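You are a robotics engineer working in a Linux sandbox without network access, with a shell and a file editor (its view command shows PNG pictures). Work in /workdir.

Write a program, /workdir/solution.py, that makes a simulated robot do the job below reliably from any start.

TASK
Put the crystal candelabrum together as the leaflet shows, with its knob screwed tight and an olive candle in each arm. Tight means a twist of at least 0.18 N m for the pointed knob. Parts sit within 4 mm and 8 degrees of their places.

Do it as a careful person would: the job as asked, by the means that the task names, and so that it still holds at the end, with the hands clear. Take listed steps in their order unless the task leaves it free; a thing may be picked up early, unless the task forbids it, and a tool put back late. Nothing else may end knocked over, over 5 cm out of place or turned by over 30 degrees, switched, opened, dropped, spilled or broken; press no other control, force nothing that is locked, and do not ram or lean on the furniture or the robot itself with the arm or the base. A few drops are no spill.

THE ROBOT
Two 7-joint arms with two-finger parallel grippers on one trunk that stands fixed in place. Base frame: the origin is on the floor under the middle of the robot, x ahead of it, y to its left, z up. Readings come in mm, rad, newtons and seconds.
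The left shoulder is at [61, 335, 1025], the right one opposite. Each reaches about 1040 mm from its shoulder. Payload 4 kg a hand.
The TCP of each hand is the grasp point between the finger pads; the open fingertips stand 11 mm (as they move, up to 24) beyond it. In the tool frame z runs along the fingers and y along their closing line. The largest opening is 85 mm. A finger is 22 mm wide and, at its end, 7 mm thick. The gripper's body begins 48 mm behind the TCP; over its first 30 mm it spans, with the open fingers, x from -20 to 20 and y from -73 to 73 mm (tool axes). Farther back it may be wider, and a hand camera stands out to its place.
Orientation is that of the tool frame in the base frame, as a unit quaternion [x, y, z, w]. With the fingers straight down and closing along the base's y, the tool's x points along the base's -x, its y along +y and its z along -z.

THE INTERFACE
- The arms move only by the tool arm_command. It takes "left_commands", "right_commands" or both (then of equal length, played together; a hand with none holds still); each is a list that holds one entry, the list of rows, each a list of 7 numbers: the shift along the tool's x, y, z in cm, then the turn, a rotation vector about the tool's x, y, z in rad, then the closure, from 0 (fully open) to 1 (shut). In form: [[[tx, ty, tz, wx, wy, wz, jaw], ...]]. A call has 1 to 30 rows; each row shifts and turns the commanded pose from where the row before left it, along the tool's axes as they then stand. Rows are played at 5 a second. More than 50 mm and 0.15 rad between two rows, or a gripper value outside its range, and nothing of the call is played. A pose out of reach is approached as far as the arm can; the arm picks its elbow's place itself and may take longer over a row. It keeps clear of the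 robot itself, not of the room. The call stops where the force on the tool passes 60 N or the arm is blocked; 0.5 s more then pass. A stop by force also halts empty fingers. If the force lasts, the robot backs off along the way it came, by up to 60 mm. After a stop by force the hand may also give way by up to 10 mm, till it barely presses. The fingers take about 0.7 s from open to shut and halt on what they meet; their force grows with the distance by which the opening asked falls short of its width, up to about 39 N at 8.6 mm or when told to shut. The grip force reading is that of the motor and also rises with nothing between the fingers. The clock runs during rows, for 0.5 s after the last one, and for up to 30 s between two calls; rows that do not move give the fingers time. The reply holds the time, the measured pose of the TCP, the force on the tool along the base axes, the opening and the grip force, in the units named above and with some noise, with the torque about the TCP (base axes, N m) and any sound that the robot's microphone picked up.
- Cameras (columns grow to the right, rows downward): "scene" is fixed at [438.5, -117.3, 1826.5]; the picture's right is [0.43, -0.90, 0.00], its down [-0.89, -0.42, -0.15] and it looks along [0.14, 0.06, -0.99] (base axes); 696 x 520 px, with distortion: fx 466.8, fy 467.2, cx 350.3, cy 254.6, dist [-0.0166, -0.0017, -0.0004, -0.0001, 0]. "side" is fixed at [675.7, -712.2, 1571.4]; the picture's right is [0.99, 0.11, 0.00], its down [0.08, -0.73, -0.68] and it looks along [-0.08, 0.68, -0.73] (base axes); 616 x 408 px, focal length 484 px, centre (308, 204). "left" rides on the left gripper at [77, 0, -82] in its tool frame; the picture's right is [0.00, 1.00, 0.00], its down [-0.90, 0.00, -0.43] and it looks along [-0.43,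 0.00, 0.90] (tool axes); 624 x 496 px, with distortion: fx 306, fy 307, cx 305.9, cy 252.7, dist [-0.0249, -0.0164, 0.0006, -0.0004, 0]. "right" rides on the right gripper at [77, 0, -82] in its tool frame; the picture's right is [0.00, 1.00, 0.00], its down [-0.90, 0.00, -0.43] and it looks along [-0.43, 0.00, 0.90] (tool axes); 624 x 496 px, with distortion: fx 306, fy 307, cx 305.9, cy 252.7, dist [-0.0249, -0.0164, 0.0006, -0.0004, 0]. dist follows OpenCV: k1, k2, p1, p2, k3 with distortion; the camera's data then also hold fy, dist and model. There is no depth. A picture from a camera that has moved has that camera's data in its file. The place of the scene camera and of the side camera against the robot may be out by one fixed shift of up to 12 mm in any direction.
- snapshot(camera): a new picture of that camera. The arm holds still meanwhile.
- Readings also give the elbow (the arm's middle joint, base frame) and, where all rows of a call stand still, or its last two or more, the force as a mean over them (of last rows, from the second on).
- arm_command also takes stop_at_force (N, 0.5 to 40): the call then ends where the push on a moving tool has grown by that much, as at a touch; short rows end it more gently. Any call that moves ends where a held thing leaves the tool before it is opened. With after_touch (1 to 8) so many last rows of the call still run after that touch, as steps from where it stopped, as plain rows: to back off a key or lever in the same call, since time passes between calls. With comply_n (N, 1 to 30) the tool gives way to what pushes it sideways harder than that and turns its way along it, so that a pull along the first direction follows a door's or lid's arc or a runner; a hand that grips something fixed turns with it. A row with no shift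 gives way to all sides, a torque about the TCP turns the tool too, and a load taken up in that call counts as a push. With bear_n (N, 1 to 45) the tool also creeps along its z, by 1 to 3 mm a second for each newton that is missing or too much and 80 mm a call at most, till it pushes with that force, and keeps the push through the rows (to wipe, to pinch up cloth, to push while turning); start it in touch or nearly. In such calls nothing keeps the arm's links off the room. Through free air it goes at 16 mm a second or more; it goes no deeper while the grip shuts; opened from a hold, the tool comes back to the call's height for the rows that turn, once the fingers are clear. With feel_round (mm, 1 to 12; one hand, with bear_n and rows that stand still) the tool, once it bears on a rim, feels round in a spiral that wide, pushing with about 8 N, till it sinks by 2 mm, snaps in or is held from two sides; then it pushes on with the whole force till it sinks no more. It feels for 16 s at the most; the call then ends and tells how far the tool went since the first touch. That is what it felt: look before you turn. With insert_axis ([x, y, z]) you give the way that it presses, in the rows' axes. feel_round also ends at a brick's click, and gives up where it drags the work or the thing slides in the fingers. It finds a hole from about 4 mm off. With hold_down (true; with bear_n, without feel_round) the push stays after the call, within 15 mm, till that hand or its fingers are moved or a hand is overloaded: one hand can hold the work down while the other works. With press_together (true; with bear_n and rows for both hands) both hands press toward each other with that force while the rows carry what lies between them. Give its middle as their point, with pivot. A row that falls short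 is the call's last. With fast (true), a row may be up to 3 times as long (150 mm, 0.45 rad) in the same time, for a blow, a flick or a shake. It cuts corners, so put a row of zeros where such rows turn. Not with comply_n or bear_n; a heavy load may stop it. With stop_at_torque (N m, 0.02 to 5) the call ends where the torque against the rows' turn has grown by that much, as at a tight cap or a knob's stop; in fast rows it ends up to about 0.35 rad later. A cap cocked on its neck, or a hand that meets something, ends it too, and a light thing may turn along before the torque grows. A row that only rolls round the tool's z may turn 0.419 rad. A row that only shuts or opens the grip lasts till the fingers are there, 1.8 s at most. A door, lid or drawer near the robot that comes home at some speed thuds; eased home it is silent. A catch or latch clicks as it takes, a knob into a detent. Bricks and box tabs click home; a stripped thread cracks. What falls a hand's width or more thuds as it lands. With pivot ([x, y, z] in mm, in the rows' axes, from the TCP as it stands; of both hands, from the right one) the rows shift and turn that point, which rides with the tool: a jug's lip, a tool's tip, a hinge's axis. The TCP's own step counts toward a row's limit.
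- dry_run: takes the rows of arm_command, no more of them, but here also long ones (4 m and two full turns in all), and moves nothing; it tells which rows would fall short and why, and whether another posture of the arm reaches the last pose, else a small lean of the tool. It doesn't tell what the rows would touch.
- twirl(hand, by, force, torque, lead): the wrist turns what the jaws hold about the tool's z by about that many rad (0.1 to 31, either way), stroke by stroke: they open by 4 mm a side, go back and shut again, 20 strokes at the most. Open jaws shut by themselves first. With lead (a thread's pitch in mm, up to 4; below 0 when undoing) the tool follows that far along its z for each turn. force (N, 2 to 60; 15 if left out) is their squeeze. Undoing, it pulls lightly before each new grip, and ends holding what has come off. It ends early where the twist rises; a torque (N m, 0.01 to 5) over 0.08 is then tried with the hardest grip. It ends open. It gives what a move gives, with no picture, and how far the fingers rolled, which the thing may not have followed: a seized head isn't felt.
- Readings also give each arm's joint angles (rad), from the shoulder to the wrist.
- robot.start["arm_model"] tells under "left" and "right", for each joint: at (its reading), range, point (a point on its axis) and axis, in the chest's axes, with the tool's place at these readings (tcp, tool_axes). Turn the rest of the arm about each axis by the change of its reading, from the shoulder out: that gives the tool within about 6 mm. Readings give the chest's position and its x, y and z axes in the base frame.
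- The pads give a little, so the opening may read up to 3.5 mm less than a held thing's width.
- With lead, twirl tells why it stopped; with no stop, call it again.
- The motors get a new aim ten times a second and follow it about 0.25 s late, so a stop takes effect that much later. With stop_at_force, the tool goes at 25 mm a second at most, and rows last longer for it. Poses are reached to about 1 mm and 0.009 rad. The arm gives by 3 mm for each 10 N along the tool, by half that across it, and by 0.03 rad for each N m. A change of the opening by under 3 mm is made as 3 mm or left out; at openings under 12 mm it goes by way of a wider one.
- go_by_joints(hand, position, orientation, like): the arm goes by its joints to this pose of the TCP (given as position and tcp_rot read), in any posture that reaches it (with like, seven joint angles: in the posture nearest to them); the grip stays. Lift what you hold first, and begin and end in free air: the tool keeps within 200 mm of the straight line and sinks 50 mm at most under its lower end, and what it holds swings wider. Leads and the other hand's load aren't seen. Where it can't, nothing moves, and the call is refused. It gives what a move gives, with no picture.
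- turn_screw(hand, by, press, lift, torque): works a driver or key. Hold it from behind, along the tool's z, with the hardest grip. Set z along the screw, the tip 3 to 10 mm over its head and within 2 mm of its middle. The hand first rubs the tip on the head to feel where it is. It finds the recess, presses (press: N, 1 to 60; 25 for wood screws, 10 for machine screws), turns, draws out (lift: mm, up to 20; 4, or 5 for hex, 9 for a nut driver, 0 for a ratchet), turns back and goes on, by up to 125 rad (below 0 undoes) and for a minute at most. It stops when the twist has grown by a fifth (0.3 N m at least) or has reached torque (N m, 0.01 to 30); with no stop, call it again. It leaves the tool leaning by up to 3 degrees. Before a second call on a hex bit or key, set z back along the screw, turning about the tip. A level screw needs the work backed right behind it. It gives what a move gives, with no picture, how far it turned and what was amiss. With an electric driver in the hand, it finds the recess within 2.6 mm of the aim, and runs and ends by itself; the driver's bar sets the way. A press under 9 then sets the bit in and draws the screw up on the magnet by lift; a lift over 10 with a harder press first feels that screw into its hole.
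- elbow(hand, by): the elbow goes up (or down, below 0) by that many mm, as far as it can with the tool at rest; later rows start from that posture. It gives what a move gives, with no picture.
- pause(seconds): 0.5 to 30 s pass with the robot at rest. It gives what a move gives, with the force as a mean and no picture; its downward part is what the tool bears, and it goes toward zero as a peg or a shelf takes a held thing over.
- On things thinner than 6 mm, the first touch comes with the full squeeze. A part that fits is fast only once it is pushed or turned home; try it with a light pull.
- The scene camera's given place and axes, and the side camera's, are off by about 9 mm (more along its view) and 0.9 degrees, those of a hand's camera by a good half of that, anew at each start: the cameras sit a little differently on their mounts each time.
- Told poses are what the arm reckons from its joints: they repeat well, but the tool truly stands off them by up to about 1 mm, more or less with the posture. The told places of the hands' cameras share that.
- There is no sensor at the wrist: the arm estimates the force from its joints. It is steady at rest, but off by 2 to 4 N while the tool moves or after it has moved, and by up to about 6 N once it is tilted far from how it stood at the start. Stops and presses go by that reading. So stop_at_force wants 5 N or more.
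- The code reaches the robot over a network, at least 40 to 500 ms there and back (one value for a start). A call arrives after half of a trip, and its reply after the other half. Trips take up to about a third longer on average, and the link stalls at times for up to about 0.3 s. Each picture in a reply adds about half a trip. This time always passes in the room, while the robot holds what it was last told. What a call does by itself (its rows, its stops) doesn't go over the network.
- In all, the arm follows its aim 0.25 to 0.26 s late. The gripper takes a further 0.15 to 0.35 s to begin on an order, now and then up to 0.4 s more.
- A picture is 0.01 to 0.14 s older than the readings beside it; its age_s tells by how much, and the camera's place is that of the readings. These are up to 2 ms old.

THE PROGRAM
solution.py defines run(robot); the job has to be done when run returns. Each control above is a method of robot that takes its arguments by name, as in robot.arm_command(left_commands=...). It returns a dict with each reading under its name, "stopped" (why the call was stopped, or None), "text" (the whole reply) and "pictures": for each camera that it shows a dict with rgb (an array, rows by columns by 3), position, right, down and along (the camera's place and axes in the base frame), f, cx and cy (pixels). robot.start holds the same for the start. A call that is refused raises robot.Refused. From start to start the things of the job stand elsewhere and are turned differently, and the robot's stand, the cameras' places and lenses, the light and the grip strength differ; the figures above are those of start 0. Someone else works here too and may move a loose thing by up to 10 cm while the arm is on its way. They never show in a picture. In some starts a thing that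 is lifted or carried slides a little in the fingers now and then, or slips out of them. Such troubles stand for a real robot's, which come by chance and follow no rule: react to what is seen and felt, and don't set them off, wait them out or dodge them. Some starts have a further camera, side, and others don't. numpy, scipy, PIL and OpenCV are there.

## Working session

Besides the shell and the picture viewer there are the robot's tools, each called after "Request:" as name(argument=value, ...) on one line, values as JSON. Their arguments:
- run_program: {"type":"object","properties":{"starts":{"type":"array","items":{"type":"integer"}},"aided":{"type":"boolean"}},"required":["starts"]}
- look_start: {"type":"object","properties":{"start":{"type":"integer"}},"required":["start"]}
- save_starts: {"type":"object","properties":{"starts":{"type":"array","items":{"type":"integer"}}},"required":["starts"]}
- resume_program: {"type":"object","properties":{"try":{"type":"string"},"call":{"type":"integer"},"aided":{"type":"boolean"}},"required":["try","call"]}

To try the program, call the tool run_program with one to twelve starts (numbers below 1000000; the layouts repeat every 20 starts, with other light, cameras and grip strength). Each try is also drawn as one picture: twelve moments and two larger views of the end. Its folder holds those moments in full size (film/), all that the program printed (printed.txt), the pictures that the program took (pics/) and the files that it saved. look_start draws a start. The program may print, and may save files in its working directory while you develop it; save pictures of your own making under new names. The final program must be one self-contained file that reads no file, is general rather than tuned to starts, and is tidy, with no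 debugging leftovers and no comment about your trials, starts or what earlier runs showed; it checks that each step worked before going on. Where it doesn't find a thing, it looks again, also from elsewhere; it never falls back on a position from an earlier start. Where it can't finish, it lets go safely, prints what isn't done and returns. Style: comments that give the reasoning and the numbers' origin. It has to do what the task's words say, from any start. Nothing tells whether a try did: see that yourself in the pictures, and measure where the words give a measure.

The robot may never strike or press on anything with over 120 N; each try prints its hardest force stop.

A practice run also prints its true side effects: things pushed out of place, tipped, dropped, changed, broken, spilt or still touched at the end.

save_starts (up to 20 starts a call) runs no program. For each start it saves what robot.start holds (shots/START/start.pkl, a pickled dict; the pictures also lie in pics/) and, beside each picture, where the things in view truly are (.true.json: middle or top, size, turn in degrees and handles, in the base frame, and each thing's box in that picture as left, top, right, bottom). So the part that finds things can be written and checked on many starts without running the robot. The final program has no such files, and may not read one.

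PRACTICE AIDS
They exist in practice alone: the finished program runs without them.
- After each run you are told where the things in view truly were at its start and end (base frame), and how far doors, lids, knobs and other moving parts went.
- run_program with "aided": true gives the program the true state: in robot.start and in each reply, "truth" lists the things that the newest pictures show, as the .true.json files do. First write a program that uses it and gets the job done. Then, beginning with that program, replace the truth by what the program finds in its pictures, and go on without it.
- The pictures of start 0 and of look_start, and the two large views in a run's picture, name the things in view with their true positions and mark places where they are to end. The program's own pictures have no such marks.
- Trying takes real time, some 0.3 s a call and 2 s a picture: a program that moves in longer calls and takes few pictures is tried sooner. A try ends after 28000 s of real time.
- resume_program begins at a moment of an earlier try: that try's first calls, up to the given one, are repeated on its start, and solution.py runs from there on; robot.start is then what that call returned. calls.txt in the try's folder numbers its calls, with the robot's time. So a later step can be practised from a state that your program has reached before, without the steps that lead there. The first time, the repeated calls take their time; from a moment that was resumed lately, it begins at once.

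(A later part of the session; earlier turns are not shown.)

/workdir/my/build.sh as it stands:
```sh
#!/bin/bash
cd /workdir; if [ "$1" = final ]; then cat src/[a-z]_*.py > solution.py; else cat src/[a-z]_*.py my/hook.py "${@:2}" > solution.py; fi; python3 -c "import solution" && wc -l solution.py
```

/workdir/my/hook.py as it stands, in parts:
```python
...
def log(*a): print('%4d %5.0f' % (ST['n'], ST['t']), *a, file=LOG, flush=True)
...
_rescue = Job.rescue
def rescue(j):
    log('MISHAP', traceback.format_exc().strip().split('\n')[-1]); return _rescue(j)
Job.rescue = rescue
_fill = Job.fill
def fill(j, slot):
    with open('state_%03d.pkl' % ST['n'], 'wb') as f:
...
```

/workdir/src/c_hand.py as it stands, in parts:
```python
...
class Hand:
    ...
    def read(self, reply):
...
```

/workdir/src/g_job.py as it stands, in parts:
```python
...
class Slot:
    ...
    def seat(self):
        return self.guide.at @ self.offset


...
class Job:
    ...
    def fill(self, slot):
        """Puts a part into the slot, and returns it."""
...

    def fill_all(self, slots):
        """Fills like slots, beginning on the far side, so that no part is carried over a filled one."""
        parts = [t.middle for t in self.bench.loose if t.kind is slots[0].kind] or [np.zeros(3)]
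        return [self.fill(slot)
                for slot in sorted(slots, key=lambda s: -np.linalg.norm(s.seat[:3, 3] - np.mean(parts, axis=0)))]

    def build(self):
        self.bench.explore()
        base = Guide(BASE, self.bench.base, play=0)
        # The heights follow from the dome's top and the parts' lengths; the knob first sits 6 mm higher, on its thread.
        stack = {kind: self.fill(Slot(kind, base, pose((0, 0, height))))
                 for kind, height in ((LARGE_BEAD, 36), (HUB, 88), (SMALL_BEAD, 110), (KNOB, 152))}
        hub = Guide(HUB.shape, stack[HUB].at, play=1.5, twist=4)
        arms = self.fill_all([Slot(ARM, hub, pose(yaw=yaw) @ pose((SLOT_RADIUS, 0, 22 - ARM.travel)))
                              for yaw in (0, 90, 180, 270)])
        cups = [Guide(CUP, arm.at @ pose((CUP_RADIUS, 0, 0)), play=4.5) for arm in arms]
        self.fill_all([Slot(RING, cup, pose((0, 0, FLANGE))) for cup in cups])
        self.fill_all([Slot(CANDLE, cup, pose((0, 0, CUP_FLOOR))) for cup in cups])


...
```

```bash
cd /workdir; python3 - <<'EOF'
p='src/g_job.py'; s=open(p).read()
a=s.index("    def fill_all(self, slots):"); b=s.index("    def build(self):")
s=s[:a]+'''    def fill_all(self, slots):
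        """Fills like slots. The one farthest out comes first, while there is most choice of parts and most room."""
        parts = np.mean([t.middle for t in self.bench.loose if t.kind is slots[0].kind] or [np.zeros(3)], axis=0)
        slots = sorted(slots, key=lambda s: 2 * s.seat[0, 3] + np.linalg.norm(s.seat[:3, 3] - parts), reverse=True)
        return [self.fill(slot) for slot in slots]

'''+s[b:]
open(p,'w').write(s)
EOF
my/build.sh dev; timeout 550 python3 my/mock.py 2; grep "PLAN\|dry\|MIS\|end" /tmp/mock/log.txt | cut -c1-200
```

```text
1468 solution.py
done: the candelabrum is together
  23    44 PLAN 0.6s large bead left from [669. 124. 772.] [199.9  40.   -0. ] to [605. -10. 783.] [202.5  40.   -0. ]
  39    72 PLAN 0.4s hub left from [575. 124. 758.] [180.1  25.    0. ] to [605. -11. 835.] [180.  25.   0.]
  55   101 PLAN 0.5s small bead right from [ 660. -135.  765.] [-66.4  10.    0. ] to [605. -11. 857.] [-112.5   10.     0. ]
  70   125 PLAN 0.7s knob right from [ 575. -134.  758.] [-134.1    0.     0. ] to [605.  -8. 899.] [-135.    0.    0.]
  88   326 PLAN 0.3s arm right from [566. 251. 788.] [-181.1   25.    -3. ] to [627. -11. 837.] [-90.  25.   0.]
 104   354 PLAN 0.1s arm left from [689. 251. 788.] [179.   15.   -2.8] to [606. -30. 837.] [180.  15.   0.]
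 119   378 PLAN 0.1s arm left from [627. 251. 788.] [179.9   5.   -2.7] to [605.  10. 837.] [-1.  5.  0.]
 135   406 PLAN 0.1s arm left from [750. 251. 788.] [179.5  10.   -2.7] to [583. -11. 837.] [90. 10.  0.]
 151   437 PLAN 0.7s ring right from [ 791. -314.  752.] [-135.   15.    0.] to [694.  -8. 881.] [-135.4   13.6   -1.5]
 166   462 PLAN 0.5s ring right from [ 709. -219.  752.] [-134.6   10.    -0. ] to [605.  78. 881.] [-134.8    8.6    1.4]
 181   485 PLAN 0.5s ring right from [ 710. -314.  752.] [-135.1    5.     0. ] to [ 603. -100.  881.] [-136.1    6.4   -1.4]
 196   510 PLAN 0.3s ring right from [ 791. -219.  752.] [-135.   15.    0.] to [516. -12. 881.] [-134.4   16.4    1.5]
 211   534 PLAN 1.0s candle right from [ 560. -308.  806.] [-150.    20.1    0.1] to [694.  -8. 884.] [-150.4   18.3   -1.1]
 228   559 PLAN 0.8s candle right from [ 561. -229.  806.] [-150.    15.2    0.2] to [606.  81. 884.] [-149.6   14.     1.8]
 244   585 PLAN 0.8s candle right from [ 625. -308.  806.] [-150.    10.2   -0.2] to [603. -97. 884.] [-151.3   11.    -1.8]
 260   610 PLAN 0.6s candle right from [ 625. -229.  806.] [-150.    10.1    0.1] to [517.  -8. 884.] [-149.6   11.7    1. ]
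 276   638 end
```

```bash
cd /workdir; python3 - <<'EOF'
p='my/hook.py'; s=open(p).read()
s=s.replace("""    log('MISHAP', traceback.format_exc().strip().split('\\n')[-1]); return _rescue(j)""","""    log('MISHAP', traceback.format_exc().strip().split('\\n')[-1]); ST['mis'] = ST.get('mis', 0) + 1
    if ST['mis'] > ST.get('cap', 3): raise RuntimeError('too many mishaps')
    return _rescue(j)""")
open(p,'w').write(s)
EOF
my/build.sh dev
```

```text
1470 solution.py
```

Request:
run_program(starts=[32,33,34])

```text
start 32: the program ran to its end; ended at 726 s after 313 calls; force stops 0; side effects: none; picture: runs/015_start32/film.png
truly, at the start (base frame, mm): large crystal bead middle [670.0, 125.0, 771.0], turned -90.0 degrees; small crystal bead middle [660.0, -135.0, 763.0], turned -90.0 degrees; slotted hub middle [575.0, 125.0, 756.0], turned -90.0 degrees; candle arm middle [751.0, 266.0, 781.0], turned -90.0 degrees; candle arm middle [689.0, 266.0, 781.0], turned -90.0 degrees; candle arm middle [627.0, 266.0, 781.0], turned -90.0 degrees; candle arm middle [565.0, 266.0, 781.0], turned -90.0 degrees; crystal drip ring middle [710.0, -220.0, 750.0], turned -90.0 degrees; crystal drip ring middle [710.0, -315.0, 750.0], turned -90.0 degrees; crystal drip ring middle [792.0, -220.0, 750.0], turned -90.0 degrees; crystal drip ring middle [792.0, -315.0, 750.0], turned -90.0 degrees; olive candle middle [560.0, -230.0, 807.0], turned -90.0 degrees; olive candle middle [560.0, -310.0, 807.0], turned -90.0 degrees; olive candle middle [625.0, -230.0, 807.0], turned -90.0 degrees; olive candle middle [625.0, -310.0, 807.0], turned -90.0 degrees; pointed knob middle [575.0, -135.0, 763.0], turned -90.0 degrees
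truly, at the end (base frame, mm): large crystal bead middle [605.0, -9.0, 807.0], turned -90.0 degrees; small crystal bead middle [604.0, -9.0, 873.0], turned -89.0 degrees; slotted hub middle [605.0, -9.0, 844.0], turned -90.0 degrees; candle arm middle [544.0, -10.0, 869.0], turned -180.0 degrees; candle arm middle [605.0, 51.0, 869.0], turned 90.0 degrees; candle arm middle [605.0, -70.0, 869.0], turned -90.0 degrees; candle arm middle [666.0, -9.0, 869.0], turned 0.0 degrees; crystal drip ring middle [693.0, -9.0, 884.0], turned -89.0 degrees; crystal drip ring middle [605.0, -99.0, 884.0], turned -90.0 degrees; crystal drip ring middle [516.0, -9.0, 884.0], turned -92.0 degrees; crystal drip ring middle [605.0, 80.0, 884.0], turned -88.0 degrees; olive candle middle [605.0, 82.0, 945.0], turned -90.0 degrees; olive candle middle [696.0, -9.0, 945.0], turned -90.0 degrees; olive candle middle [513.0, -10.0, 945.0], turned -91.0 degrees; olive candle middle [605.0, -101.0, 945.0], turned -90.0 degrees; pointed knob middle [605.0, -10.0, 909.0], turned -119.0 degrees
done: the candelabrum is together

start 33: the program crashed; ended at 751 s after 325 calls; force stops 0; side effects: none; picture: runs/015_start33/film.png
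truly, at the start (base frame, mm): large crystal bead middle [670.0, 125.0, 771.0], turned -90.0 degrees; small crystal bead middle [660.0, -135.0, 763.0], turned -90.0 degrees; slotted hub middle [575.0, 125.0, 756.0], turned -90.0 degrees; candle arm middle [751.0, 266.0, 781.0], turned -90.0 degrees; candle arm middle [689.0, 266.0, 781.0], turned -90.0 degrees; candle arm middle [627.0, 266.0, 781.0], turned -90.0 degrees; candle arm middle [565.0, 266.0, 781.0], turned -90.0 degrees; crystal drip ring middle [710.0, -220.0, 750.0], turned -90.0 degrees; crystal drip ring middle [710.0, -315.0, 750.0], turned -90.0 degrees; crystal drip ring middle [792.0, -220.0, 750.0], turned -90.0 degrees; crystal drip ring middle [792.0, -315.0, 750.0], turned -90.0 degrees; olive candle middle [560.0, -230.0, 807.0], turned -90.0 degrees; olive candle middle [560.0, -310.0, 807.0], turned -90.0 degrees; olive candle middle [625.0, -230.0, 807.0], turned -90.0 degrees; olive candle middle [625.0, -310.0, 807.0], turned -90.0 degrees; pointed knob middle [575.0, -135.0, 763.0], turned -90.0 degrees
truly, at the end (base frame, mm): large crystal bead middle [606.0, -10.0, 807.0], turned -89.0 degrees; small crystal bead middle [605.0, -10.0, 873.0], turned -90.0 degrees; slotted hub middle [606.0, -10.0, 844.0], turned -90.0 degrees; candle arm middle [545.0, -11.0, 869.0], turned 180.0 degrees; candle arm middle [606.0, -71.0, 869.0], turned -90.0 degrees; candle arm middle [606.0, 50.0, 869.0], turned 90.0 degrees; candle arm middle [667.0, -11.0, 869.0], turned 0.0 degrees; crystal drip ring middle [607.0, 79.0, 884.0], turned -87.0 degrees; crystal drip ring middle [517.0, -11.0, 884.0], turned -86.0 degrees; crystal drip ring middle [605.0, -99.0, 884.0], turned -90.0 degrees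; crystal drip ring middle [695.0, -10.0, 884.0], turned -89.0 degrees; olive candle middle [698.0, -11.0, 945.0], turned -104.0 degrees; olive candle middle [560.0, -310.0, 807.0], turned -90.0 degrees; olive candle middle [625.0, -230.0, 807.0], turned -90.0 degrees; olive candle middle [625.0, -310.0, 807.0], turned -90.0 degrees; pointed knob middle [606.0, -10.0, 909.0], turned -114.0 degrees
arm: stopped in row 5 (left hand): the held thing left the tool; the commanded pose is now the measured one
ring: no loose ring is to be seen
candle: the right hand fell short of its aim
candle: the left hand fell short of its aim
Traceback (most recent call last):
  File "solution.py", line 1330, in fill
    bench.survey()
    ~~~~~~~~~~~~^^
  File "solution.py", line 1025, in survey
    self.views = [view for hand in hands for view in self.look_round(hand, shift)]
                                                     ~~~~~~~~~~~~~~~^^^^^^^^^^^^^
  File "solution.py", line 973, in look_round
    self.travel(hand, T)
    ~~~~~~~~~~~^^^^^^^^^
  File "solution.py", line 953, in travel
    hand.move(*([to] if self.mat is None else self.relief().route(hand, hand.at, to, load)))
    ~~~~~~~~~^^^^^^^^^^^^^^^^^^^^^^^^^^^^^^^^^^^^^^^^^^^^^^^^^^^^^^^^^^^^^^^^^^^^^^^^^^^^^^^
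  File "solution.py", line 558, in move
    raise Mishap(stopped or f"the {self.side} hand fell short of its aim")
<run_path>.Mishap: the left hand fell short of its aim

During handling of the above exception, another exception occurred:

Traceback (most recent call last):
  File "solution.py", line 1468, in run
    try: _run(Spy(robot))
         ~~~~^^^^^^^^^^^^
  File "solution.py", line 1378, in run
    job.build()
    ~~~~~~~~~^^
  File "solution.py", line 1372, in build
    self.fill_all([Slot(CANDLE, cup, pose((0, 0, CUP_FLOOR))) for cup in cups])
    ~~~~~~~~~~~~~^^^^^^^^^^^^^^^^^^^^^^^^^^^^^^^^^^^^^^^^^^^^^^^^^^^^^^^^^^^^^^
  File "solution.py", line 1359, in fill_all
    return [self.fill(slot) for slot in slots]
            ~~~~~~~~~^^^^^^
  File "solution.py", line 1464, in fill
    return _fill(j, slot)
  File "solution.py", line 1352, in fill
    self.rescue()
    ~~~~~~~~~~~^^
  File "solution.py", line 1456, in rescue
    if ST['mis'] > ST.get('cap', 3): raise RuntimeError('too many mishaps')
                                     ^^^^^^^^^^^^^^^^^^^^^^^^^^^^^^^^^^^^^^
RuntimeError: too many mishaps

start 34: the program crashed; ended at 635 s after 210 calls; force stops 0; side effects: none; picture: runs/015_start34/film.png
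truly, at the start (base frame, mm): large crystal bead middle [670.0, 125.0, 771.0], turned -90.0 degrees; small crystal bead middle [660.0, -135.0, 763.0], turned -90.0 degrees; slotted hub middle [575.0, 125.0, 756.0], turned -90.0 degrees; candle arm middle [751.0, 266.0, 781.0], turned -90.0 degrees; candle arm middle [689.0, 266.0, 781.0], turned -90.0 degrees; candle arm middle [627.0, 266.0, 781.0], turned -90.0 degrees; candle arm middle [565.0, 266.0, 781.0], turned -90.0 degrees; crystal drip ring middle [710.0, -220.0, 750.0], turned -90.0 degrees; crystal drip ring middle [710.0, -315.0, 750.0], turned -90.0 degrees; crystal drip ring middle [792.0, -220.0, 750.0], turned -90.0 degrees; crystal drip ring middle [792.0, -315.0, 750.0], turned -90.0 degrees; olive candle middle [560.0, -230.0, 807.0], turned -90.0 degrees; olive candle middle [560.0, -310.0, 807.0], turned -90.0 degrees; olive candle middle [625.0, -230.0, 807.0], turned -90.0 degrees; olive candle middle [625.0, -310.0, 807.0], turned -90.0 degrees; pointed knob middle [575.0, -135.0, 763.0], turned -90.0 degrees
truly, at the end (base frame, mm): large crystal bead middle [604.0, -11.0, 807.0], turned -90.0 degrees; small crystal bead middle [604.0, -10.0, 873.0], turned -88.0 degrees; slotted hub middle [605.0, -10.0, 844.0], turned -180.0 degrees; candle arm middle [751.0, 266.0, 781.0], turned -90.0 degrees; candle arm middle [604.0, -71.0, 869.0], turned -90.0 degrees; candle arm middle [665.0, -10.0, 869.0], turned 0.0 degrees; candle arm middle [695.0, 30.0, 756.0], turned -80.0 degrees; crystal drip ring middle [710.0, -220.0, 750.0], turned -90.0 degrees; crystal drip ring middle [710.0, -315.0, 750.0], turned -90.0 degrees; crystal drip ring middle [792.0, -220.0, 750.0], turned -90.0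 degrees; crystal drip ring middle [792.0, -315.0, 750.0], turned -90.0 degrees; olive candle middle [560.0, -230.0, 807.0], turned -90.0 degrees; olive candle middle [560.0, -310.0, 807.0], turned -90.0 degrees; olive candle middle [625.0, -230.0, 807.0], turned -90.0 degrees; olive candle middle [625.0, -310.0, 807.0], turned -90.0 degrees; pointed knob middle [604.0, -10.0, 909.0], turned -109.0 degrees
hub: the hub is not where it was
arm: the arm does not show in its place
arm: stopped in row 5 (left hand): the held thing left the tool; the commanded pose is now the measured one
arm: the left hand fell short of its aim
Traceback (most recent call last):
  File "solution.py", line 1330, in fill
    bench.survey()
    ~~~~~~~~~~~~^^
  File "solution.py", line 1025, in survey
    self.views = [view for hand in hands for view in self.look_round(hand, shift)]
                                                     ~~~~~~~~~~~~~~~^^^^^^^^^^^^^
  File "solution.py", line 973, in look_round
    self.travel(hand, T)
    ~~~~~~~~~~~^^^^^^^^^
  File "solution.py", line 953, in travel
    hand.move(*([to] if self.mat is None else self.relief().route(hand, hand.at, to, load)))
    ~~~~~~~~~^^^^^^^^^^^^^^^^^^^^^^^^^^^^^^^^^^^^^^^^^^^^^^^^^^^^^^^^^^^^^^^^^^^^^^^^^^^^^^^
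  File "solution.py", line 558, in move
    raise Mishap(stopped or f"the {self.side} hand fell short of its aim")
<run_path>.Mishap: the left hand fell short of its aim

During handling of the above exception, another exception occurred:

Traceback (most recent call last):
  File "solution.py", line 1468, in run
    try: _run(Spy(robot))
         ~~~~^^^^^^^^^^^^
  File "solution.py", line 1378, in run
    job.build()
    ~~~~~~~~~^^
  File "solution.py", line 1368, in build
    arms = self.fill_all([Slot(ARM, hub, pose(yaw=yaw) @ pose((SLOT_RADIUS, 0, 22 - ARM.travel)))
  File "solution.py", line 1359, in fill_all
    return [self.fill(slot) for slot in slots]
            ~~~~~~~~~^^^^^^
  File "solution.py", line 1464, in fill
    return _fill(j, slot)
  File "solution.py", line 1352, in fill
    self.rescue()
    ~~~~~~~~~~~^^
  File "solution.py", line 1456, in rescue
    if ST['mis'] > ST.get('cap', 3): raise RuntimeError('too many mishaps')
                                     ^^^^^^^^^^^^^^^^^^^^^^^^^^^^^^^^^^^^^^
RuntimeError: too many mishaps
```

```bash
cd /workdir; cut -c1-190 runs/015_start32/log.txt
```

```text
  22    48 stock 2.9s base [602.2  -9.9 745. ] -0.22 off [-2.5 -0.6  0.8] mat [ 522.2 -364.9] [867.2 345.1] missing {}
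  22    48       candle [ 557. -231.  804.]  s1.12; candle [ 622. -230.  804.]  s1.05; candle [ 623. -310.  804.]  s0.95; arm [565. 253. 786.]  s0.88; candle [ 558. -311.  804.]  s0.88; arm 
  23    48 PLAN 0.3s large bead left from [668. 124. 770.] [202.8  40.   -0. ] to [602. -10. 781.] [202.3  40.   -0. ]
  25    56   pre d [ 1.8 -1.6  0. ] [-0.4  0.   0. ] s1.49 j7 -62
  29    63   took gap 44.5 grip 43.4 held [0.1 0.  0.5]
  31    66   part d [-0.1 -0.3 -1.3] [-0.1  0.4  0.2] s0.67 j7 -68
  31    66   guide d [ 1.7 -0.2  0. ] [603.9 -10.1 745. ] yaw -0.2 s0.54
  32    68   aim [  0.2  -0.1 126.3]
  34    76   lower True [ 0.8 -1.  -0.6] F [ 0.5  1.  -0.1]
  38    80   shows True [ 0.5 -0.6  0. ] s1.67
  39    80 PLAN 0.2s hub left from [573. 125. 757.] [179.5  25.    0. ] to [604. -10. 833.] [179.8  25.    0. ]
  41    84   pre d [ 1.4 -2.1  0. ] [-0.7  0.   0. ] s1.21 j7 -35
  45    92   took gap 58.0 grip 43.3 held [-0.2  0.  -0.3]
  47    95   part d [-0.4 -0.4 -2.3] [-0.4  0.3  0.1] s0.76 j7 -41
  47    95   guide d [-0.3  0.   0. ] [603.6 -10.  745. ] yaw -0.2 s0.96
  50    99   aim [ 0.  -0.5 74.6]
  51   105   lower True [ 0.9 -1.  -1.4] F [ 0.3 -1.8 -3.2]
  55   109   shows True [ 0.8 -0.7  0. ] s1.05
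  57   113 PLAN 0.3s small bead right from [ 657. -136.  763.] [-67.  10.   0.] to [604. -10. 855.] [-67.7  10.    0. ]
  59   117   pre d [ 0.5 -0.6  0. ] [-0.7  0.   0. ] s1.03 j7 87
  63   125   took gap 30.4 grip 42.6 held [-0.   0.  -0.4]
  65   128   part d [-0.1 -0.   0.4] [0.  0.1 0.1] s0.50 j7 74
  65   128   guide d [-1.5 -0.4  0. ] [602.2 -10.4 745. ] yaw -0.2 s0.85
  68   132   aim [-0.7 -0.3 51.8]
  69   136   lower True [-0.5 -0.   0.4] F [ 0.3 -1.2 -0.3]
  73   140   shows True [-0.4  0.5  0. ] s1.26
  74   140 PLAN 0.5s knob right from [ 571. -135.  757.] [-66.   0.   0.] to [602. -10. 897.] [-75.2   0.    0. ]
  76   144   pre d [ 1.1 -1.1  0. ] [-1.  0.  0.] s1.07 j7 73
  80   151   took gap 26.5 grip 44.1 held [-0.2  0.  -0.3]
  82   154   part d [ 0.1 -0.5  1.3] [-0.  -0.  -0.2] s0.64 j7 64
  82   154   guide d [ 0.  -0.3  0. ] [602.2 -10.7 745. ] yaw -0.2 s0.88
  85   158   aim [ 0.4 -0.4 10.6]
  86   160   lower True [ 0.6 -0.7  1.5] F [-0.6 -0.2  1.4]
  87   225    ! twirl None ['fingers rolled: 16.755', 'strokes: 6']
  88   286    ! twirl None ['fingers rolled: 12.741', 'strokes: 5']
  89   340    ! twirl the twist at the wrist rose to the torque asked for ['fingers rolled: 8.308', 'strokes: 5']
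  90   352    ! twirl the twist at the wrist rose to the torque asked for ['fingers rolled: 0.017', 'strokes: 2']
  91   364    ! twirl the twist at the wrist rose to the torque asked for ['fingers rolled: 0.035', 'strokes: 2']
  91   364   tight [602.8 -11.  919.3]
  95   368   shows True [-0.6  0.9  0. ] s0.85
  96   368 PLAN 0.2s arm right from [565. 253. 786.] [-181.7   25.    -3. ] to [625. -10. 836.] [-90.2  25.    0. ]
  98   372   pre d [-3.9 -0.3  0. ] [-89.3   2.7   0. ] s1.08 j7 -61
 102   380   took gap 20.9 grip 43.7 held [-0.8  0.  -0.7]
 104   385   part d [-0.3  1.2 -0.9] [-0.3  0.3  0.6] s0.64 j7 69
 104   385   guide d [-1.9 -0.6  0. ] [601.8 -10.7 833. ] yaw 0.6 s0.70
 107   389   aim [ 0.7 -0.1 23.5]
 108   393   lower True [ 1.4  0.1 -0.5] F [2.7 0.1 0.9]
 112   397   shows True [1.1 0.6 0. ] s1.01
 114   400 PLAN 0.1s arm left from [627. 252. 786.] [178.8  15.   -2.8] to [602. -32. 836.] [180.6  15.    0. ]
 116   404   pre d [ 0.3 -1.7  0. ] [-90.    2.7  -0. ] s1.04 j7 -5
 120   410   took gap 20.9 grip 43.5 held [ 0.3  0.  -0.3]
 122   415   part d [0.7 0.2 0.9] [-0.3 -0.1  0.3] s0.52 j7 -39
 122   415   guide d [2.5 0.6 0. ] [604.3 -10.1 833. ] yaw -0.2 s0.64
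 125   419   aim [ 0.5  0.9 23.7]
 126   423   lower True [0.8 0.9 1.5] F [ 0.3 -1.2  1.2]
 130   426   shows True [ 0.2 -0.9  0. ] s1.00
 131   426 PLAN 0.1s arm left from [689. 252. 786.] [179.1   5.   -2.7] to [604.  11. 836.] [-0.2  5.   0. ]
 133   431   pre d [ 0.6 -1.1  0. ] [-89.8   2.7   0. ] s1.11 j7 -3
 137   438   took gap 20.9 grip 44.1 held [-0.1  0.   0.4]
 140   446   part d [-0.1 -0.6 -0.3] [-0.3 -0.5 -0.6] s0.72 j7 148
 140   446   guide d [0.3 1.4 0. ] [604.6  -8.7 833. ] yaw -0.0 s0.64
 143   450   aim [ 0.2 -0.4 23.1]
 144   454   lower True [ 0.1 -0.4  0.1] F [1.4 0.7 1.1]
 148   458   shows True [0.1 0.1 0. ] s1.07
 149   458 PLAN 0.1s arm left from [750. 251. 786.] [178.7  10.   -2.7] to [583.  -9. 836.] [90. 10.  0.]
 151   464   pre d [ 0.8 -0.8  0. ] [-90.1   2.7  -0. ] s1.10 j7 -2
 155   472   took gap 20.9 grip 44.1 held [-0.1  0.  -1.4]
 157   477   part d [ 0.2 -0.2 -1.3] [-0.3 -0.4  0.4] s0.60 j7 58
 157   477   guide d [-0.6 -1.3  0. ] [604.1 -10.1 833. ] yaw -0.6 s0.59
 158   479   aim [ 0.2  0.1 22.8]
 159   482   lower True [-0.1  0.4 -0.2] F [1.4 1.6 0.6]
 163   486   shows True [0.1 0.8 0. ] s0.93
 165   490 PLAN 0.7s ring right from [ 707. -221.  750.] [-134.8   15.     0. ] to [690. -10. 879.] [-134.8   13.6   -1.5]
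 167   494   pre d [-0.1 -0.3  0. ] [-0.2  0.   0. ] s1.04 j7 40
 171   501   took gap 48.1 grip 43.5 held [-0.4  0.  -0.1]
 173   505   part d [0.5 0.4 0.9] [ 0.   0.5 -0.4] s0.64 j7 19
 173   505   guide d [1.2 0.2 0. ] [689.4  -9.6 833.4] yaw 0.6 s0.71
 176   509   aim [ 0.4  0.4 28.7]
 177   513   lower True [ 0.7 -0.9  0. ] F [-1.9 -1.4  1. ]
 181   516   shows True [-0.2 -0.9  0. ] s1.53
 182   516 PLAN 0.5s ring right from [ 789. -315.  750.] [-135.6   15.     0. ] to [605.  79. 879.] [-134.7   13.6    1.5]
 184   521   pre d [-0.1 -0.5  0. ] [-0.6  0.   0. ] s1.16 j7 47
 188   529   took gap 48.1 grip 43.2 held [ 0.2  0.  -0. ]
 190   534   part d [ 0.3  0.2 -4.1] [-0.   0.6 -0.7] s0.55 j7 5
 190   534   guide d [0. 0. 0.] [604.6  77.7 833.4] yaw 90.0 s0.00
 193   538   aim [ 0.  -0.5 28.8]
 194   540   lower True [ 0.1 -0.1 18. ] F [-1.3 -2.4 -0.4]
 195   542   lower False [-0.  -0.4 -4.5] F [-1.7 -1.1  1.2]
 199   546   shows True [-0.3  0.7  0. ] s1.31
 200   546 PLAN 0.5s ring right from [ 708. -316.  750.] [-134.2    5.     0. ] to [604. -98. 879.] [-135.4    6.4   -1.4]
 202   552   pre d [0.9 1.3 0. ] [0. 0. 0.] s1.11 j7 43
 206   559   took gap 48.1 grip 43.2 held [-0.4  0.  -0.2]
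 208   563   part d [-0.3 -0.4  2.7] [-0.  -0.6  0.8] s0.52 j7 20
 208   563   guide d [-1.8 -1.3  0. ] [602.1 -97.8 833.4] yaw -90.2 s0.53
 210   566   aim [ 0.3 -0.1 29.1]
 211   569   lower True [-0.   1.1  2. ] F [-1.2  0.2  0.8]
 215   573   shows True [-0.1 -0.5  0. ] s1.80
 216   573 PLAN 0.3s ring right from [ 789. -221.  750.] [-133.1   15.     0. ] to [516.  -9. 879.] [-135.2   16.4    1.5]
 218   577   pre d [-0.7 -0.5  0. ] [1.6 0.  0. ] s0.92 j7 42
 222   584   took gap 48.1 grip 43.8 held [-0.1  0.   0.4]
 224   589   part d [0.7 0.6 1.2] [-0.1  0.3 -0.4] s0.61 j7 6
 224   589   guide d [-4.1  0.5  0. ] [513.5  -8.7 833.4] yaw 179.4 s0.60
 227   593   aim [ 0.3  0.4 29. ]
 228   597   lower True [-0.5  0.3  0.2] F [-0.2 -1.7  1.3]
 232   601   shows True [ 1.4 -0.1  0. ] s1.61
 233   601 PLAN 1.0s candle right from [ 558. -311.  804.] [-150.3   21.3   -0.7] to [691. -10. 882.] [-149.7   18.3   -1.1]
 235   605   pre d [1.  1.4 0. ] [-0.  -1.3  1.3] s1.23 j7 44
 239   613   took gap 12.8 grip 44.0 held [0.6 0.  0.4]
 241   616   part d [-0.5 -0.5  0.7] [-0.   0.2 -0.1] s0.30 j7 2
 241   616   guide d [0.1 0.3 0. ] [689.5  -9.2 833.4] yaw 0.6 s0.73
 243   618   guide d [-0.3 -0.3  0. ] [689.2  -9.5 833.4] yaw 0.6 s0.80
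 245   621   aim [-0.3  0.  26. ]
 246   623   lower True [ 0.3 -0.4 21.1] F [-1.3 -0.9  0.6]
 248   625   part d [-0.4 -0.6  0.1] [ 0.   0.2 -0.3] s0.36 j7 1
 248   625   guide d [-0.   0.4  0. ] [689.1  -9.2 833.4] yaw 0.6 s0.75
 250   627   guide d [ 0.3 -0.6  0. ] [689.5  -9.7 833.4] yaw 0.6 s0.68
 251   629   aim [-0.3 -0.  26.3]
 252   630   lower False [ 0.6  0.2 14.7] F [ 1.3 -0.4  0.5]
 254   635   lower True [1.4 0.8 0.5] F [-0.7  0.7  3. ]
 258   639   shows True [-0.3  0.6  0. ] s1.09
 259   639 PLAN 0.6s candle right from [ 557. -231.  804.] [-150.    15.2   -0.1] to [605.  79. 882.] [-149.6   14.     1.8]
 261   643   pre d [-0.7  0.3  0. ] [-0.   0.5  0.3] s0.78 j7 22
 265   651   took gap 12.8 grip 43.8 held [-0.4  0.  -1.2]
 267   655   part d [ 0.4 -0.1  2.2] [ 0.  -0.3 -0. ] s0.49 j7 -13
 267   655   guide d [-2.9 -0.9  0. ] [601.7  76.8 833.4] yaw 90.0 s0.74
 269   657   guide d [-0.3 -0.   0. ] [601.5  76.8 833.4] yaw 90.0 s0.66
 271   660   aim [ 0.3 -0.3 25.9]
 272   663   lower True [ 0.5 -0.2  2.4] F [-1.  -2.1  2.3]
 276   667   shows True [-0.2  0.9  0. ] s1.12
 277   667 PLAN 0.7s candle right from [ 623. -310.  804.] [-150.1   10.7   -0.7] to [ 602. -100.  882.] [-150.6   11.    -1.8]
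 279   673   pre d [ 0.4 -0.4 -0. ] [-0.  -0.9  0.9] s1.38 j7 29
 283   680   took gap 12.8 grip 44.1 held [-0.1  0.   0.5]
 285   683   part d [-1.2 -1.   1.1] [-0.   0.6 -0.5] s0.65 j7 5
 285   683   guide d [0.1 0.6 0. ] [602.2 -97.3 833.4] yaw -90.2 s0.73
 287   685   guide d [-0.5 -0.   0. ] [601.7 -97.3 833.4] yaw -90.2 s0.77
 289   688   aim [-0.1 -0.4 25.8]
 290   691   lower True [0.7 0.1 0.9] F [-0.9  0.2  0.7]
 294   696   shows True [-1.1 -1.6  0. ] s1.20
 295   696 PLAN 0.5s candle right from [ 622. -230.  804.] [-150.    10.    -0.2] to [512.  -9. 882.] [-150.4   11.7    1. ]
 297   700   pre d [-0.1  0.  -0. ] [-0.  -0.4  0.6] s1.46 j7 19
 301   707   took gap 12.8 grip 43.8 held [-0.1  0.  -0.4]
 303   710   part d [-0.1 -0.1  1.1] [-0.   0.1  0. ] s0.70 j7 -13
 303   710   guide d [ 0.9 -1.8  0. ] [514.4 -10.5 833.4] yaw 179.4 s0.51
 305   712   guide d [-0.5 -0.3  0. ] [513.9 -10.8 833.4] yaw 179.4 s0.69
 307   715   aim [-0.4  0.4 26.4]
 308   719   lower True [-0.3  0.4  0.6] F [-1.6 -0.3  1.9]
 312   723   shows True [-0.4 -0.8  0. ] s1.70
 313   726 end
```

View /workdir/runs/015_start32/film.png

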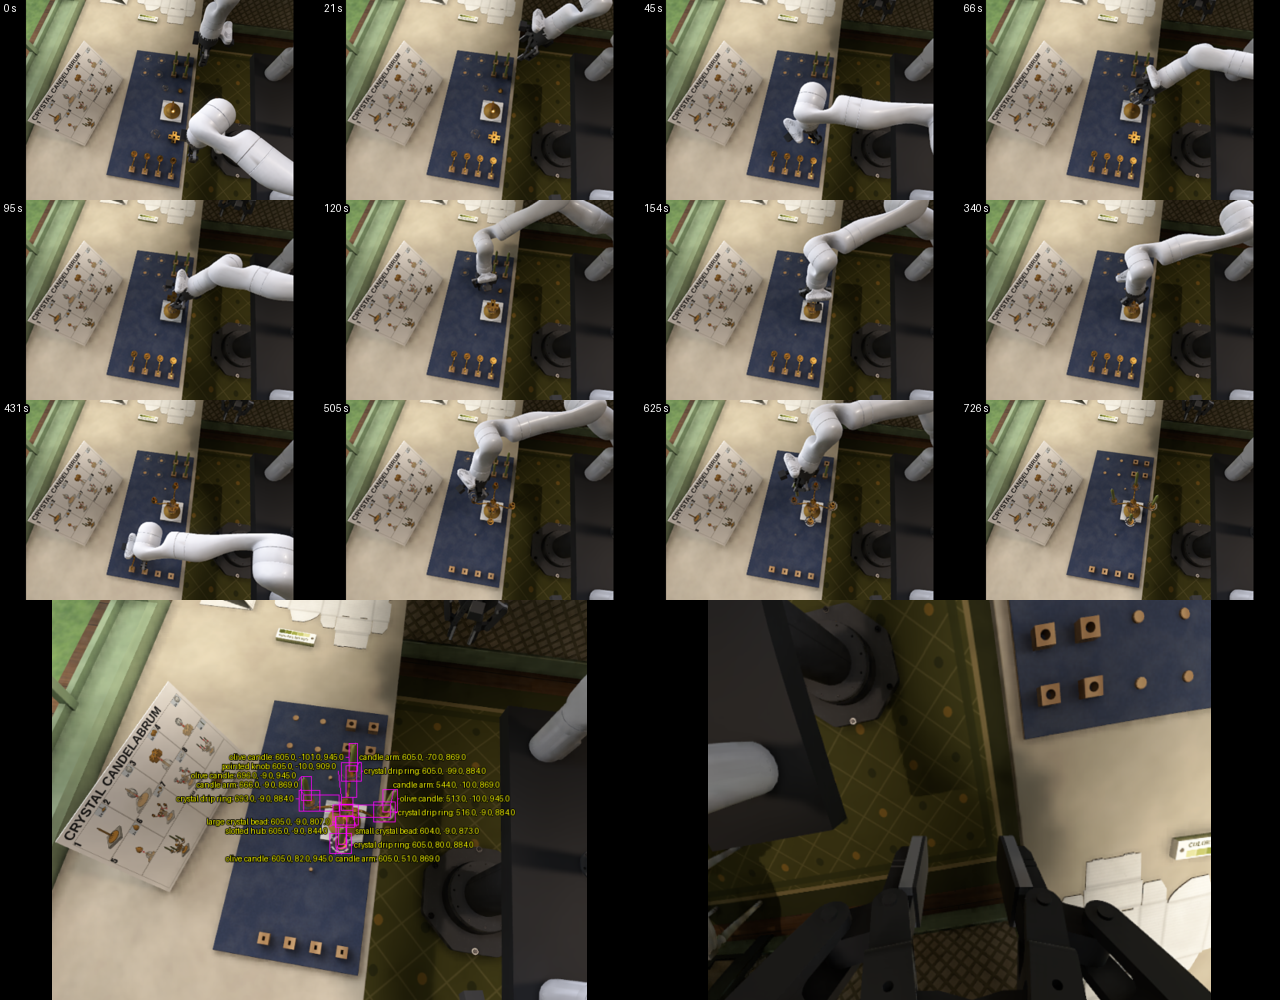

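```bash
cd /workdir; grep -v "shows True\|took\| aim " runs/015_start33/log.txt | cut -c1-420 | sed -n '1,2p;26,200p'
```

```text
  22    46 stock 2.8s base [605.8 -10.  744.8] -0.04 off [-0.7 -0.4  0. ] mat [ 525.8 -365. ] [865.8 345. ] missing {}
  22    46       candle [ 560. -231.  804.]  s1.09; candle [ 625. -231.  804.]  s0.99; candle [ 560. -311.  804.]  s0.96; candle [ 625. -311.  804.]  s0.96; arm [566. 254. 786.]  s0.92; arm [690. 254. 786.]  s0.90; arm [628. 254. 786.]  s0.85; arm [752. 254. 786.]  s0.72; hub [575. 126. 756.]  s1.41; ring [ 711. -317.  750.]  s1.36; knob [ 575. -135.  757.]  s1.20; ring [ 792. -316.  750.]  s1.16; ring [ 793. -221.  
  89   335   tight [604.3 -10.7 917.1]
  94   338 PLAN 0.2s arm right from [566. 254. 786.] [-180.9   25.    -3. ] to [627.  -9. 835.] [-90.  25.   0.]
  96   342   pre d [-0.7 -1.1  0. ] [-89.5   2.7   0. ] s1.06 j7 -61
 102   354   part d [-0.1  0.3  0.6] [-0.   0.1  0.5] s0.65 j7 68
 102   354   guide d [-0.4 -2.3  0. ] [605.  -11.5 832.8] yaw -0.1 s0.71
 106   361   lower True [ 1.3 -0.3  0.1] F [ 2.8 -0.6 -0.4]
 112   368 PLAN 0.1s arm left from [690. 254. 786.] [179.2  15.   -2.8] to [605. -33. 835.] [179.9  15.    0. ]
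 114   371   pre d [-0.5 -0.5  0. ] [-90.1   2.7   0. ] s1.06 j7 -9
 120   383   part d [0.4 0.6 1.1] [-0.4  0.3  0.3] s0.57 j7 -41
 120   383   guide d [0.6 2.2 0. ] [605.6  -9.2 832.8] yaw -0.2 s0.63
 124   391   lower True [1.3 0.3 0.5] F [ 2.2 -0.9  3. ]
 129   394 PLAN 0.1s arm left from [628. 254. 786.] [180.    5.   -2.7] to [606.  12. 835.] [-0.2  5.   0. ]
 131   399   pre d [-0.3 -0.4  0. ] [-89.6   2.7   0. ] s1.12 j7 -10
 135   406    ! arm_command stopped in row 5 (left hand): the held thing left the tool; the commanded pose is now the measured one []
 135   406 MISHAP <run_path>.Mishap: stopped in row 5 (left hand): the held thing left the tool; the commanded pose is now the measured one
 155   434 stock 6.0s base [605.8 -10.  744.8] -0.04 off [-0.7 -0.4  0. ] mat [ 525.8 -365. ] [865.8 345. ] missing {'ring': 1}
 155   434       candle [ 625. -311.  804.]  s1.22; candle [ 625. -231.  804.]  s1.13; candle [ 560. -231.  804.]  s0.95; candle [ 559. -311.  804.]  s0.93; arm [752. 254. 786.]  s0.90; arm [628. 254. 786.]  s0.84; ring [ 792. -317.  750.]  s0.90; ring [ 792. -221.  750.]  s0.76; ring [ 711. -221.  750.]  s0.47
 157   446 PLAN 0.1s arm left from [628. 254. 786.] [180.    5.   -2.7] to [606.  12. 835.] [-0.2  5.   0. ]
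 159   449   pre d [-0.6 -0.3  0. ] [-89.4   2.7   0. ] s1.09 j7 -11
 166   464   part d [-0.2 -0.4  1.1] [ 0.   0.1 -0.3] s0.71 j7 144
 166   464   guide d [ 0.4 -0.7  0. ] [605.9  -9.9 832.8] yaw -0.2 s0.67
 170   471   lower True [ 0.4 -0.5  0.5] F [1.7 0.3 0.6]
 175   475 PLAN 0.1s arm left from [752. 254. 786.] [179.5  10.   -2.7] to [584. -10. 835.] [89.8 10.   0. ]
 177   481   pre d [-1.1 -0.3  0. ] [-89.5   2.7  -0. ] s1.04 j7 -8
 183   494   part d [ 0.2 -1.3 -0.8] [-0.3 -0.2 -0.7] s0.59 j7 52
 183   494   guide d [0.5 0.2 0. ] [606.4  -9.7 832.8] yaw -0.0 s0.59
 187   499   lower True [ 1.6  0.8 19.2] F [ 0.9  0.5 -1.4]
 188   507    ! arm_command None ['the left tool went since the first touch: [-7.8, 3.7, -5.6]']
 188   507   feel [510.6  -6.7 924.3] [-0.5 -2.   8.1]
 189   508   lower True [1.8 0.  2.6] F [ 3.6 -0.5 -0.3]
 190   510   lower False [ 1.7  0.2 -0.3] F [3.9 1.1 6.7]
 196   518 PLAN 0.5s ring right from [ 792. -317.  750.] [-137.3   15.     0. ] to [693. -12. 879.] [-135.4   13.6   -1.5]
 198   522   pre d [-0.6  0.4  0. ] [-1.  0.  0.] s1.02 j7 51
 204   533   part d [ 0.2 -0.2 -0.4] [ 0.  -0.1  0. ] s0.43 j7 24
 204   533   guide d [ 1.5 -0.4  0. ] [692.9 -11.9 833.2] yaw -0.1 s0.59
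 206   538   lower False [ 1.   0.3 -1.7] F [0.6 0.2 4.2]
 207   539   lower True [ 1.4  0.5 -2.1] F [0.2 0.6 1.2]
 212   543 PLAN 0.4s ring right from [ 711. -221.  750.] [-134.2   10.    -0. ] to [606.  78. 879.] [-135.     8.6    1.4]
 214   546   pre d [-1.1 -0.7  0. ] [-3.  0.  0.] s0.93 j7 45
 220   558   part d [0.5 0.5 1.5] [ 0.1  0.4 -0.4] s0.50 j7 10
 220   558   guide d [ 0.  -1.2  0. ] [606.4  75.3 833.2] yaw 89.8 s0.67
 224   565   lower True [ 0.9 -0.1  0.7] F [-0.1  0.3  1.7]
 229   569 PLAN 0.3s ring right from [ 792. -221.  750.] [-165.   15.    0.] to [605. -97. 879.] [-165.8   15.5   -2. ]
 231   574   pre d [-0.8  0.5  0. ] [-0.4  0.   0. ] s0.93 j7 13
 237   584   part d [0.6 0.2 2.3] [ 0.   0.9 -0.3] s0.62 j7 -3
 237   584   guide d [0. 0. 0.] [605.2 -95.7 833.2] yaw -90.2 s0.00
 239   589   lower True [ 1.6 -0.2  1.6] F [ 0.6 -3.1  2.4]
 243   592 MISHAP <run_path>.Mishap: no loose ring is to be seen
 261   622 stock 1.8s base [605.8 -10.  744.8] -0.04 off [-0.7 -0.4  0. ] mat [ 525.8 -365. ] [865.8 345. ] missing {}
 261   622       candle [ 561. -230.  804.]  s0.92; candle [ 561. -310.  804.]  s0.83; ring [ 711. -315.  750.]  s0.99; candle [ 549. -371.  753.] LYING s0.58; candle [ 625. -231.  804.]  s0.57
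 263   629 PLAN 0.4s ring right from [ 711. -315.  750.] [-104.7   10.     0. ] to [518. -10. 879.] [-104.7   10.5    2. ]
 265   633   pre d [-1.4 -1.5  0. ] [0.9 0.  0. ] s1.26 j7 88
 271   644   part d [0.1 0.6 1.7] [-0.1  0.1 -0.5] s0.60 j7 50
 271   644   guide d [-2.8 -4.9  0. ] [517.2 -14.7 833.2] yaw 180.0 s0.61
 275   650   lower True [-0.5 -0.8 24.3] F [ 0.6  1.2 -1.1]
 276   667    ! arm_command None ['the right tool went since the first touch: [-0.9, 0.8, -5.5]']
 276   667   feel [512.6 -15.  915.9] [ 2.6 -0.5  6.4]
 277   668   lower True [ 0.4 -2.  13.6] F [ 7.1 -1.4 -0.4]
 278   670   lower True [ 0.2 -1.8 12.7] F [ 4.4 -1.  -0.1]
 280   672   part d [ 0.2 -0.4 -1.2] [ 0.1 -0.   0.6] s0.24 j7 52
 280   672   guide d [2.  3.4 0. ] [519.1 -11.2 833.2] yaw 180.0 s0.60
 284   678   lower True [ 0.7  0.2 14.2] F [-1.3 -0.5  1. ]
 285   680   lower True [ 1.2 -0.1 13.1] F [-2.  -0.5  1.4]
 286   691    ! arm_command stopped in row 2 (right hand): it sank and bears again, or is held from two sides; the commanded pose is now the measured one ['the right tool went since the first touch: [0.7, -4.7, -7.2]']
 286   691   feel [515.2 -17.5 908.6] [0.  1.6 1. ]
 287   692   lower True [0.7 4.6 4.5] F [ 1.6  2.2 -2.6]
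 288   694   lower True [0.7 4.3 2.3] F [2.4 1.2 1.3]
 293   697 PLAN 0.6s candle right from [ 561. -230.  804.] [-120.    21.1    0. ] to [695. -12. 882.] [-135.6   18.6   -1.5]
 295   700   pre d [-0.2 -0.6  0. ] [-0.  -0.3  0.5] s0.90 j7 81
 301   711   part d [-1.  -1.2  4.6] [ 0.   0.4 -0.6] s0.37 j7 29
 301   711   guide d [0.3 0.5 0. ] [693.2 -11.4 833.2] yaw -0.1 s0.72
 303   712   guide d [-0.1 -0.5  0. ] [693.1 -11.9 833.2] yaw -0.1 s0.70
 306   718   lower True [1.  0.5 4.5] F [2.5 0.4 0.8]
 307   720   lower False [2.1 0.5 3. ] F [2.4 1.5 9. ]
 310   725 MISHAP <run_path>.Mishap: the right hand fell short of its aim
 325   751 MISHAP <run_path>.Mishap: the left hand fell short of its aim
 325   751 end
```

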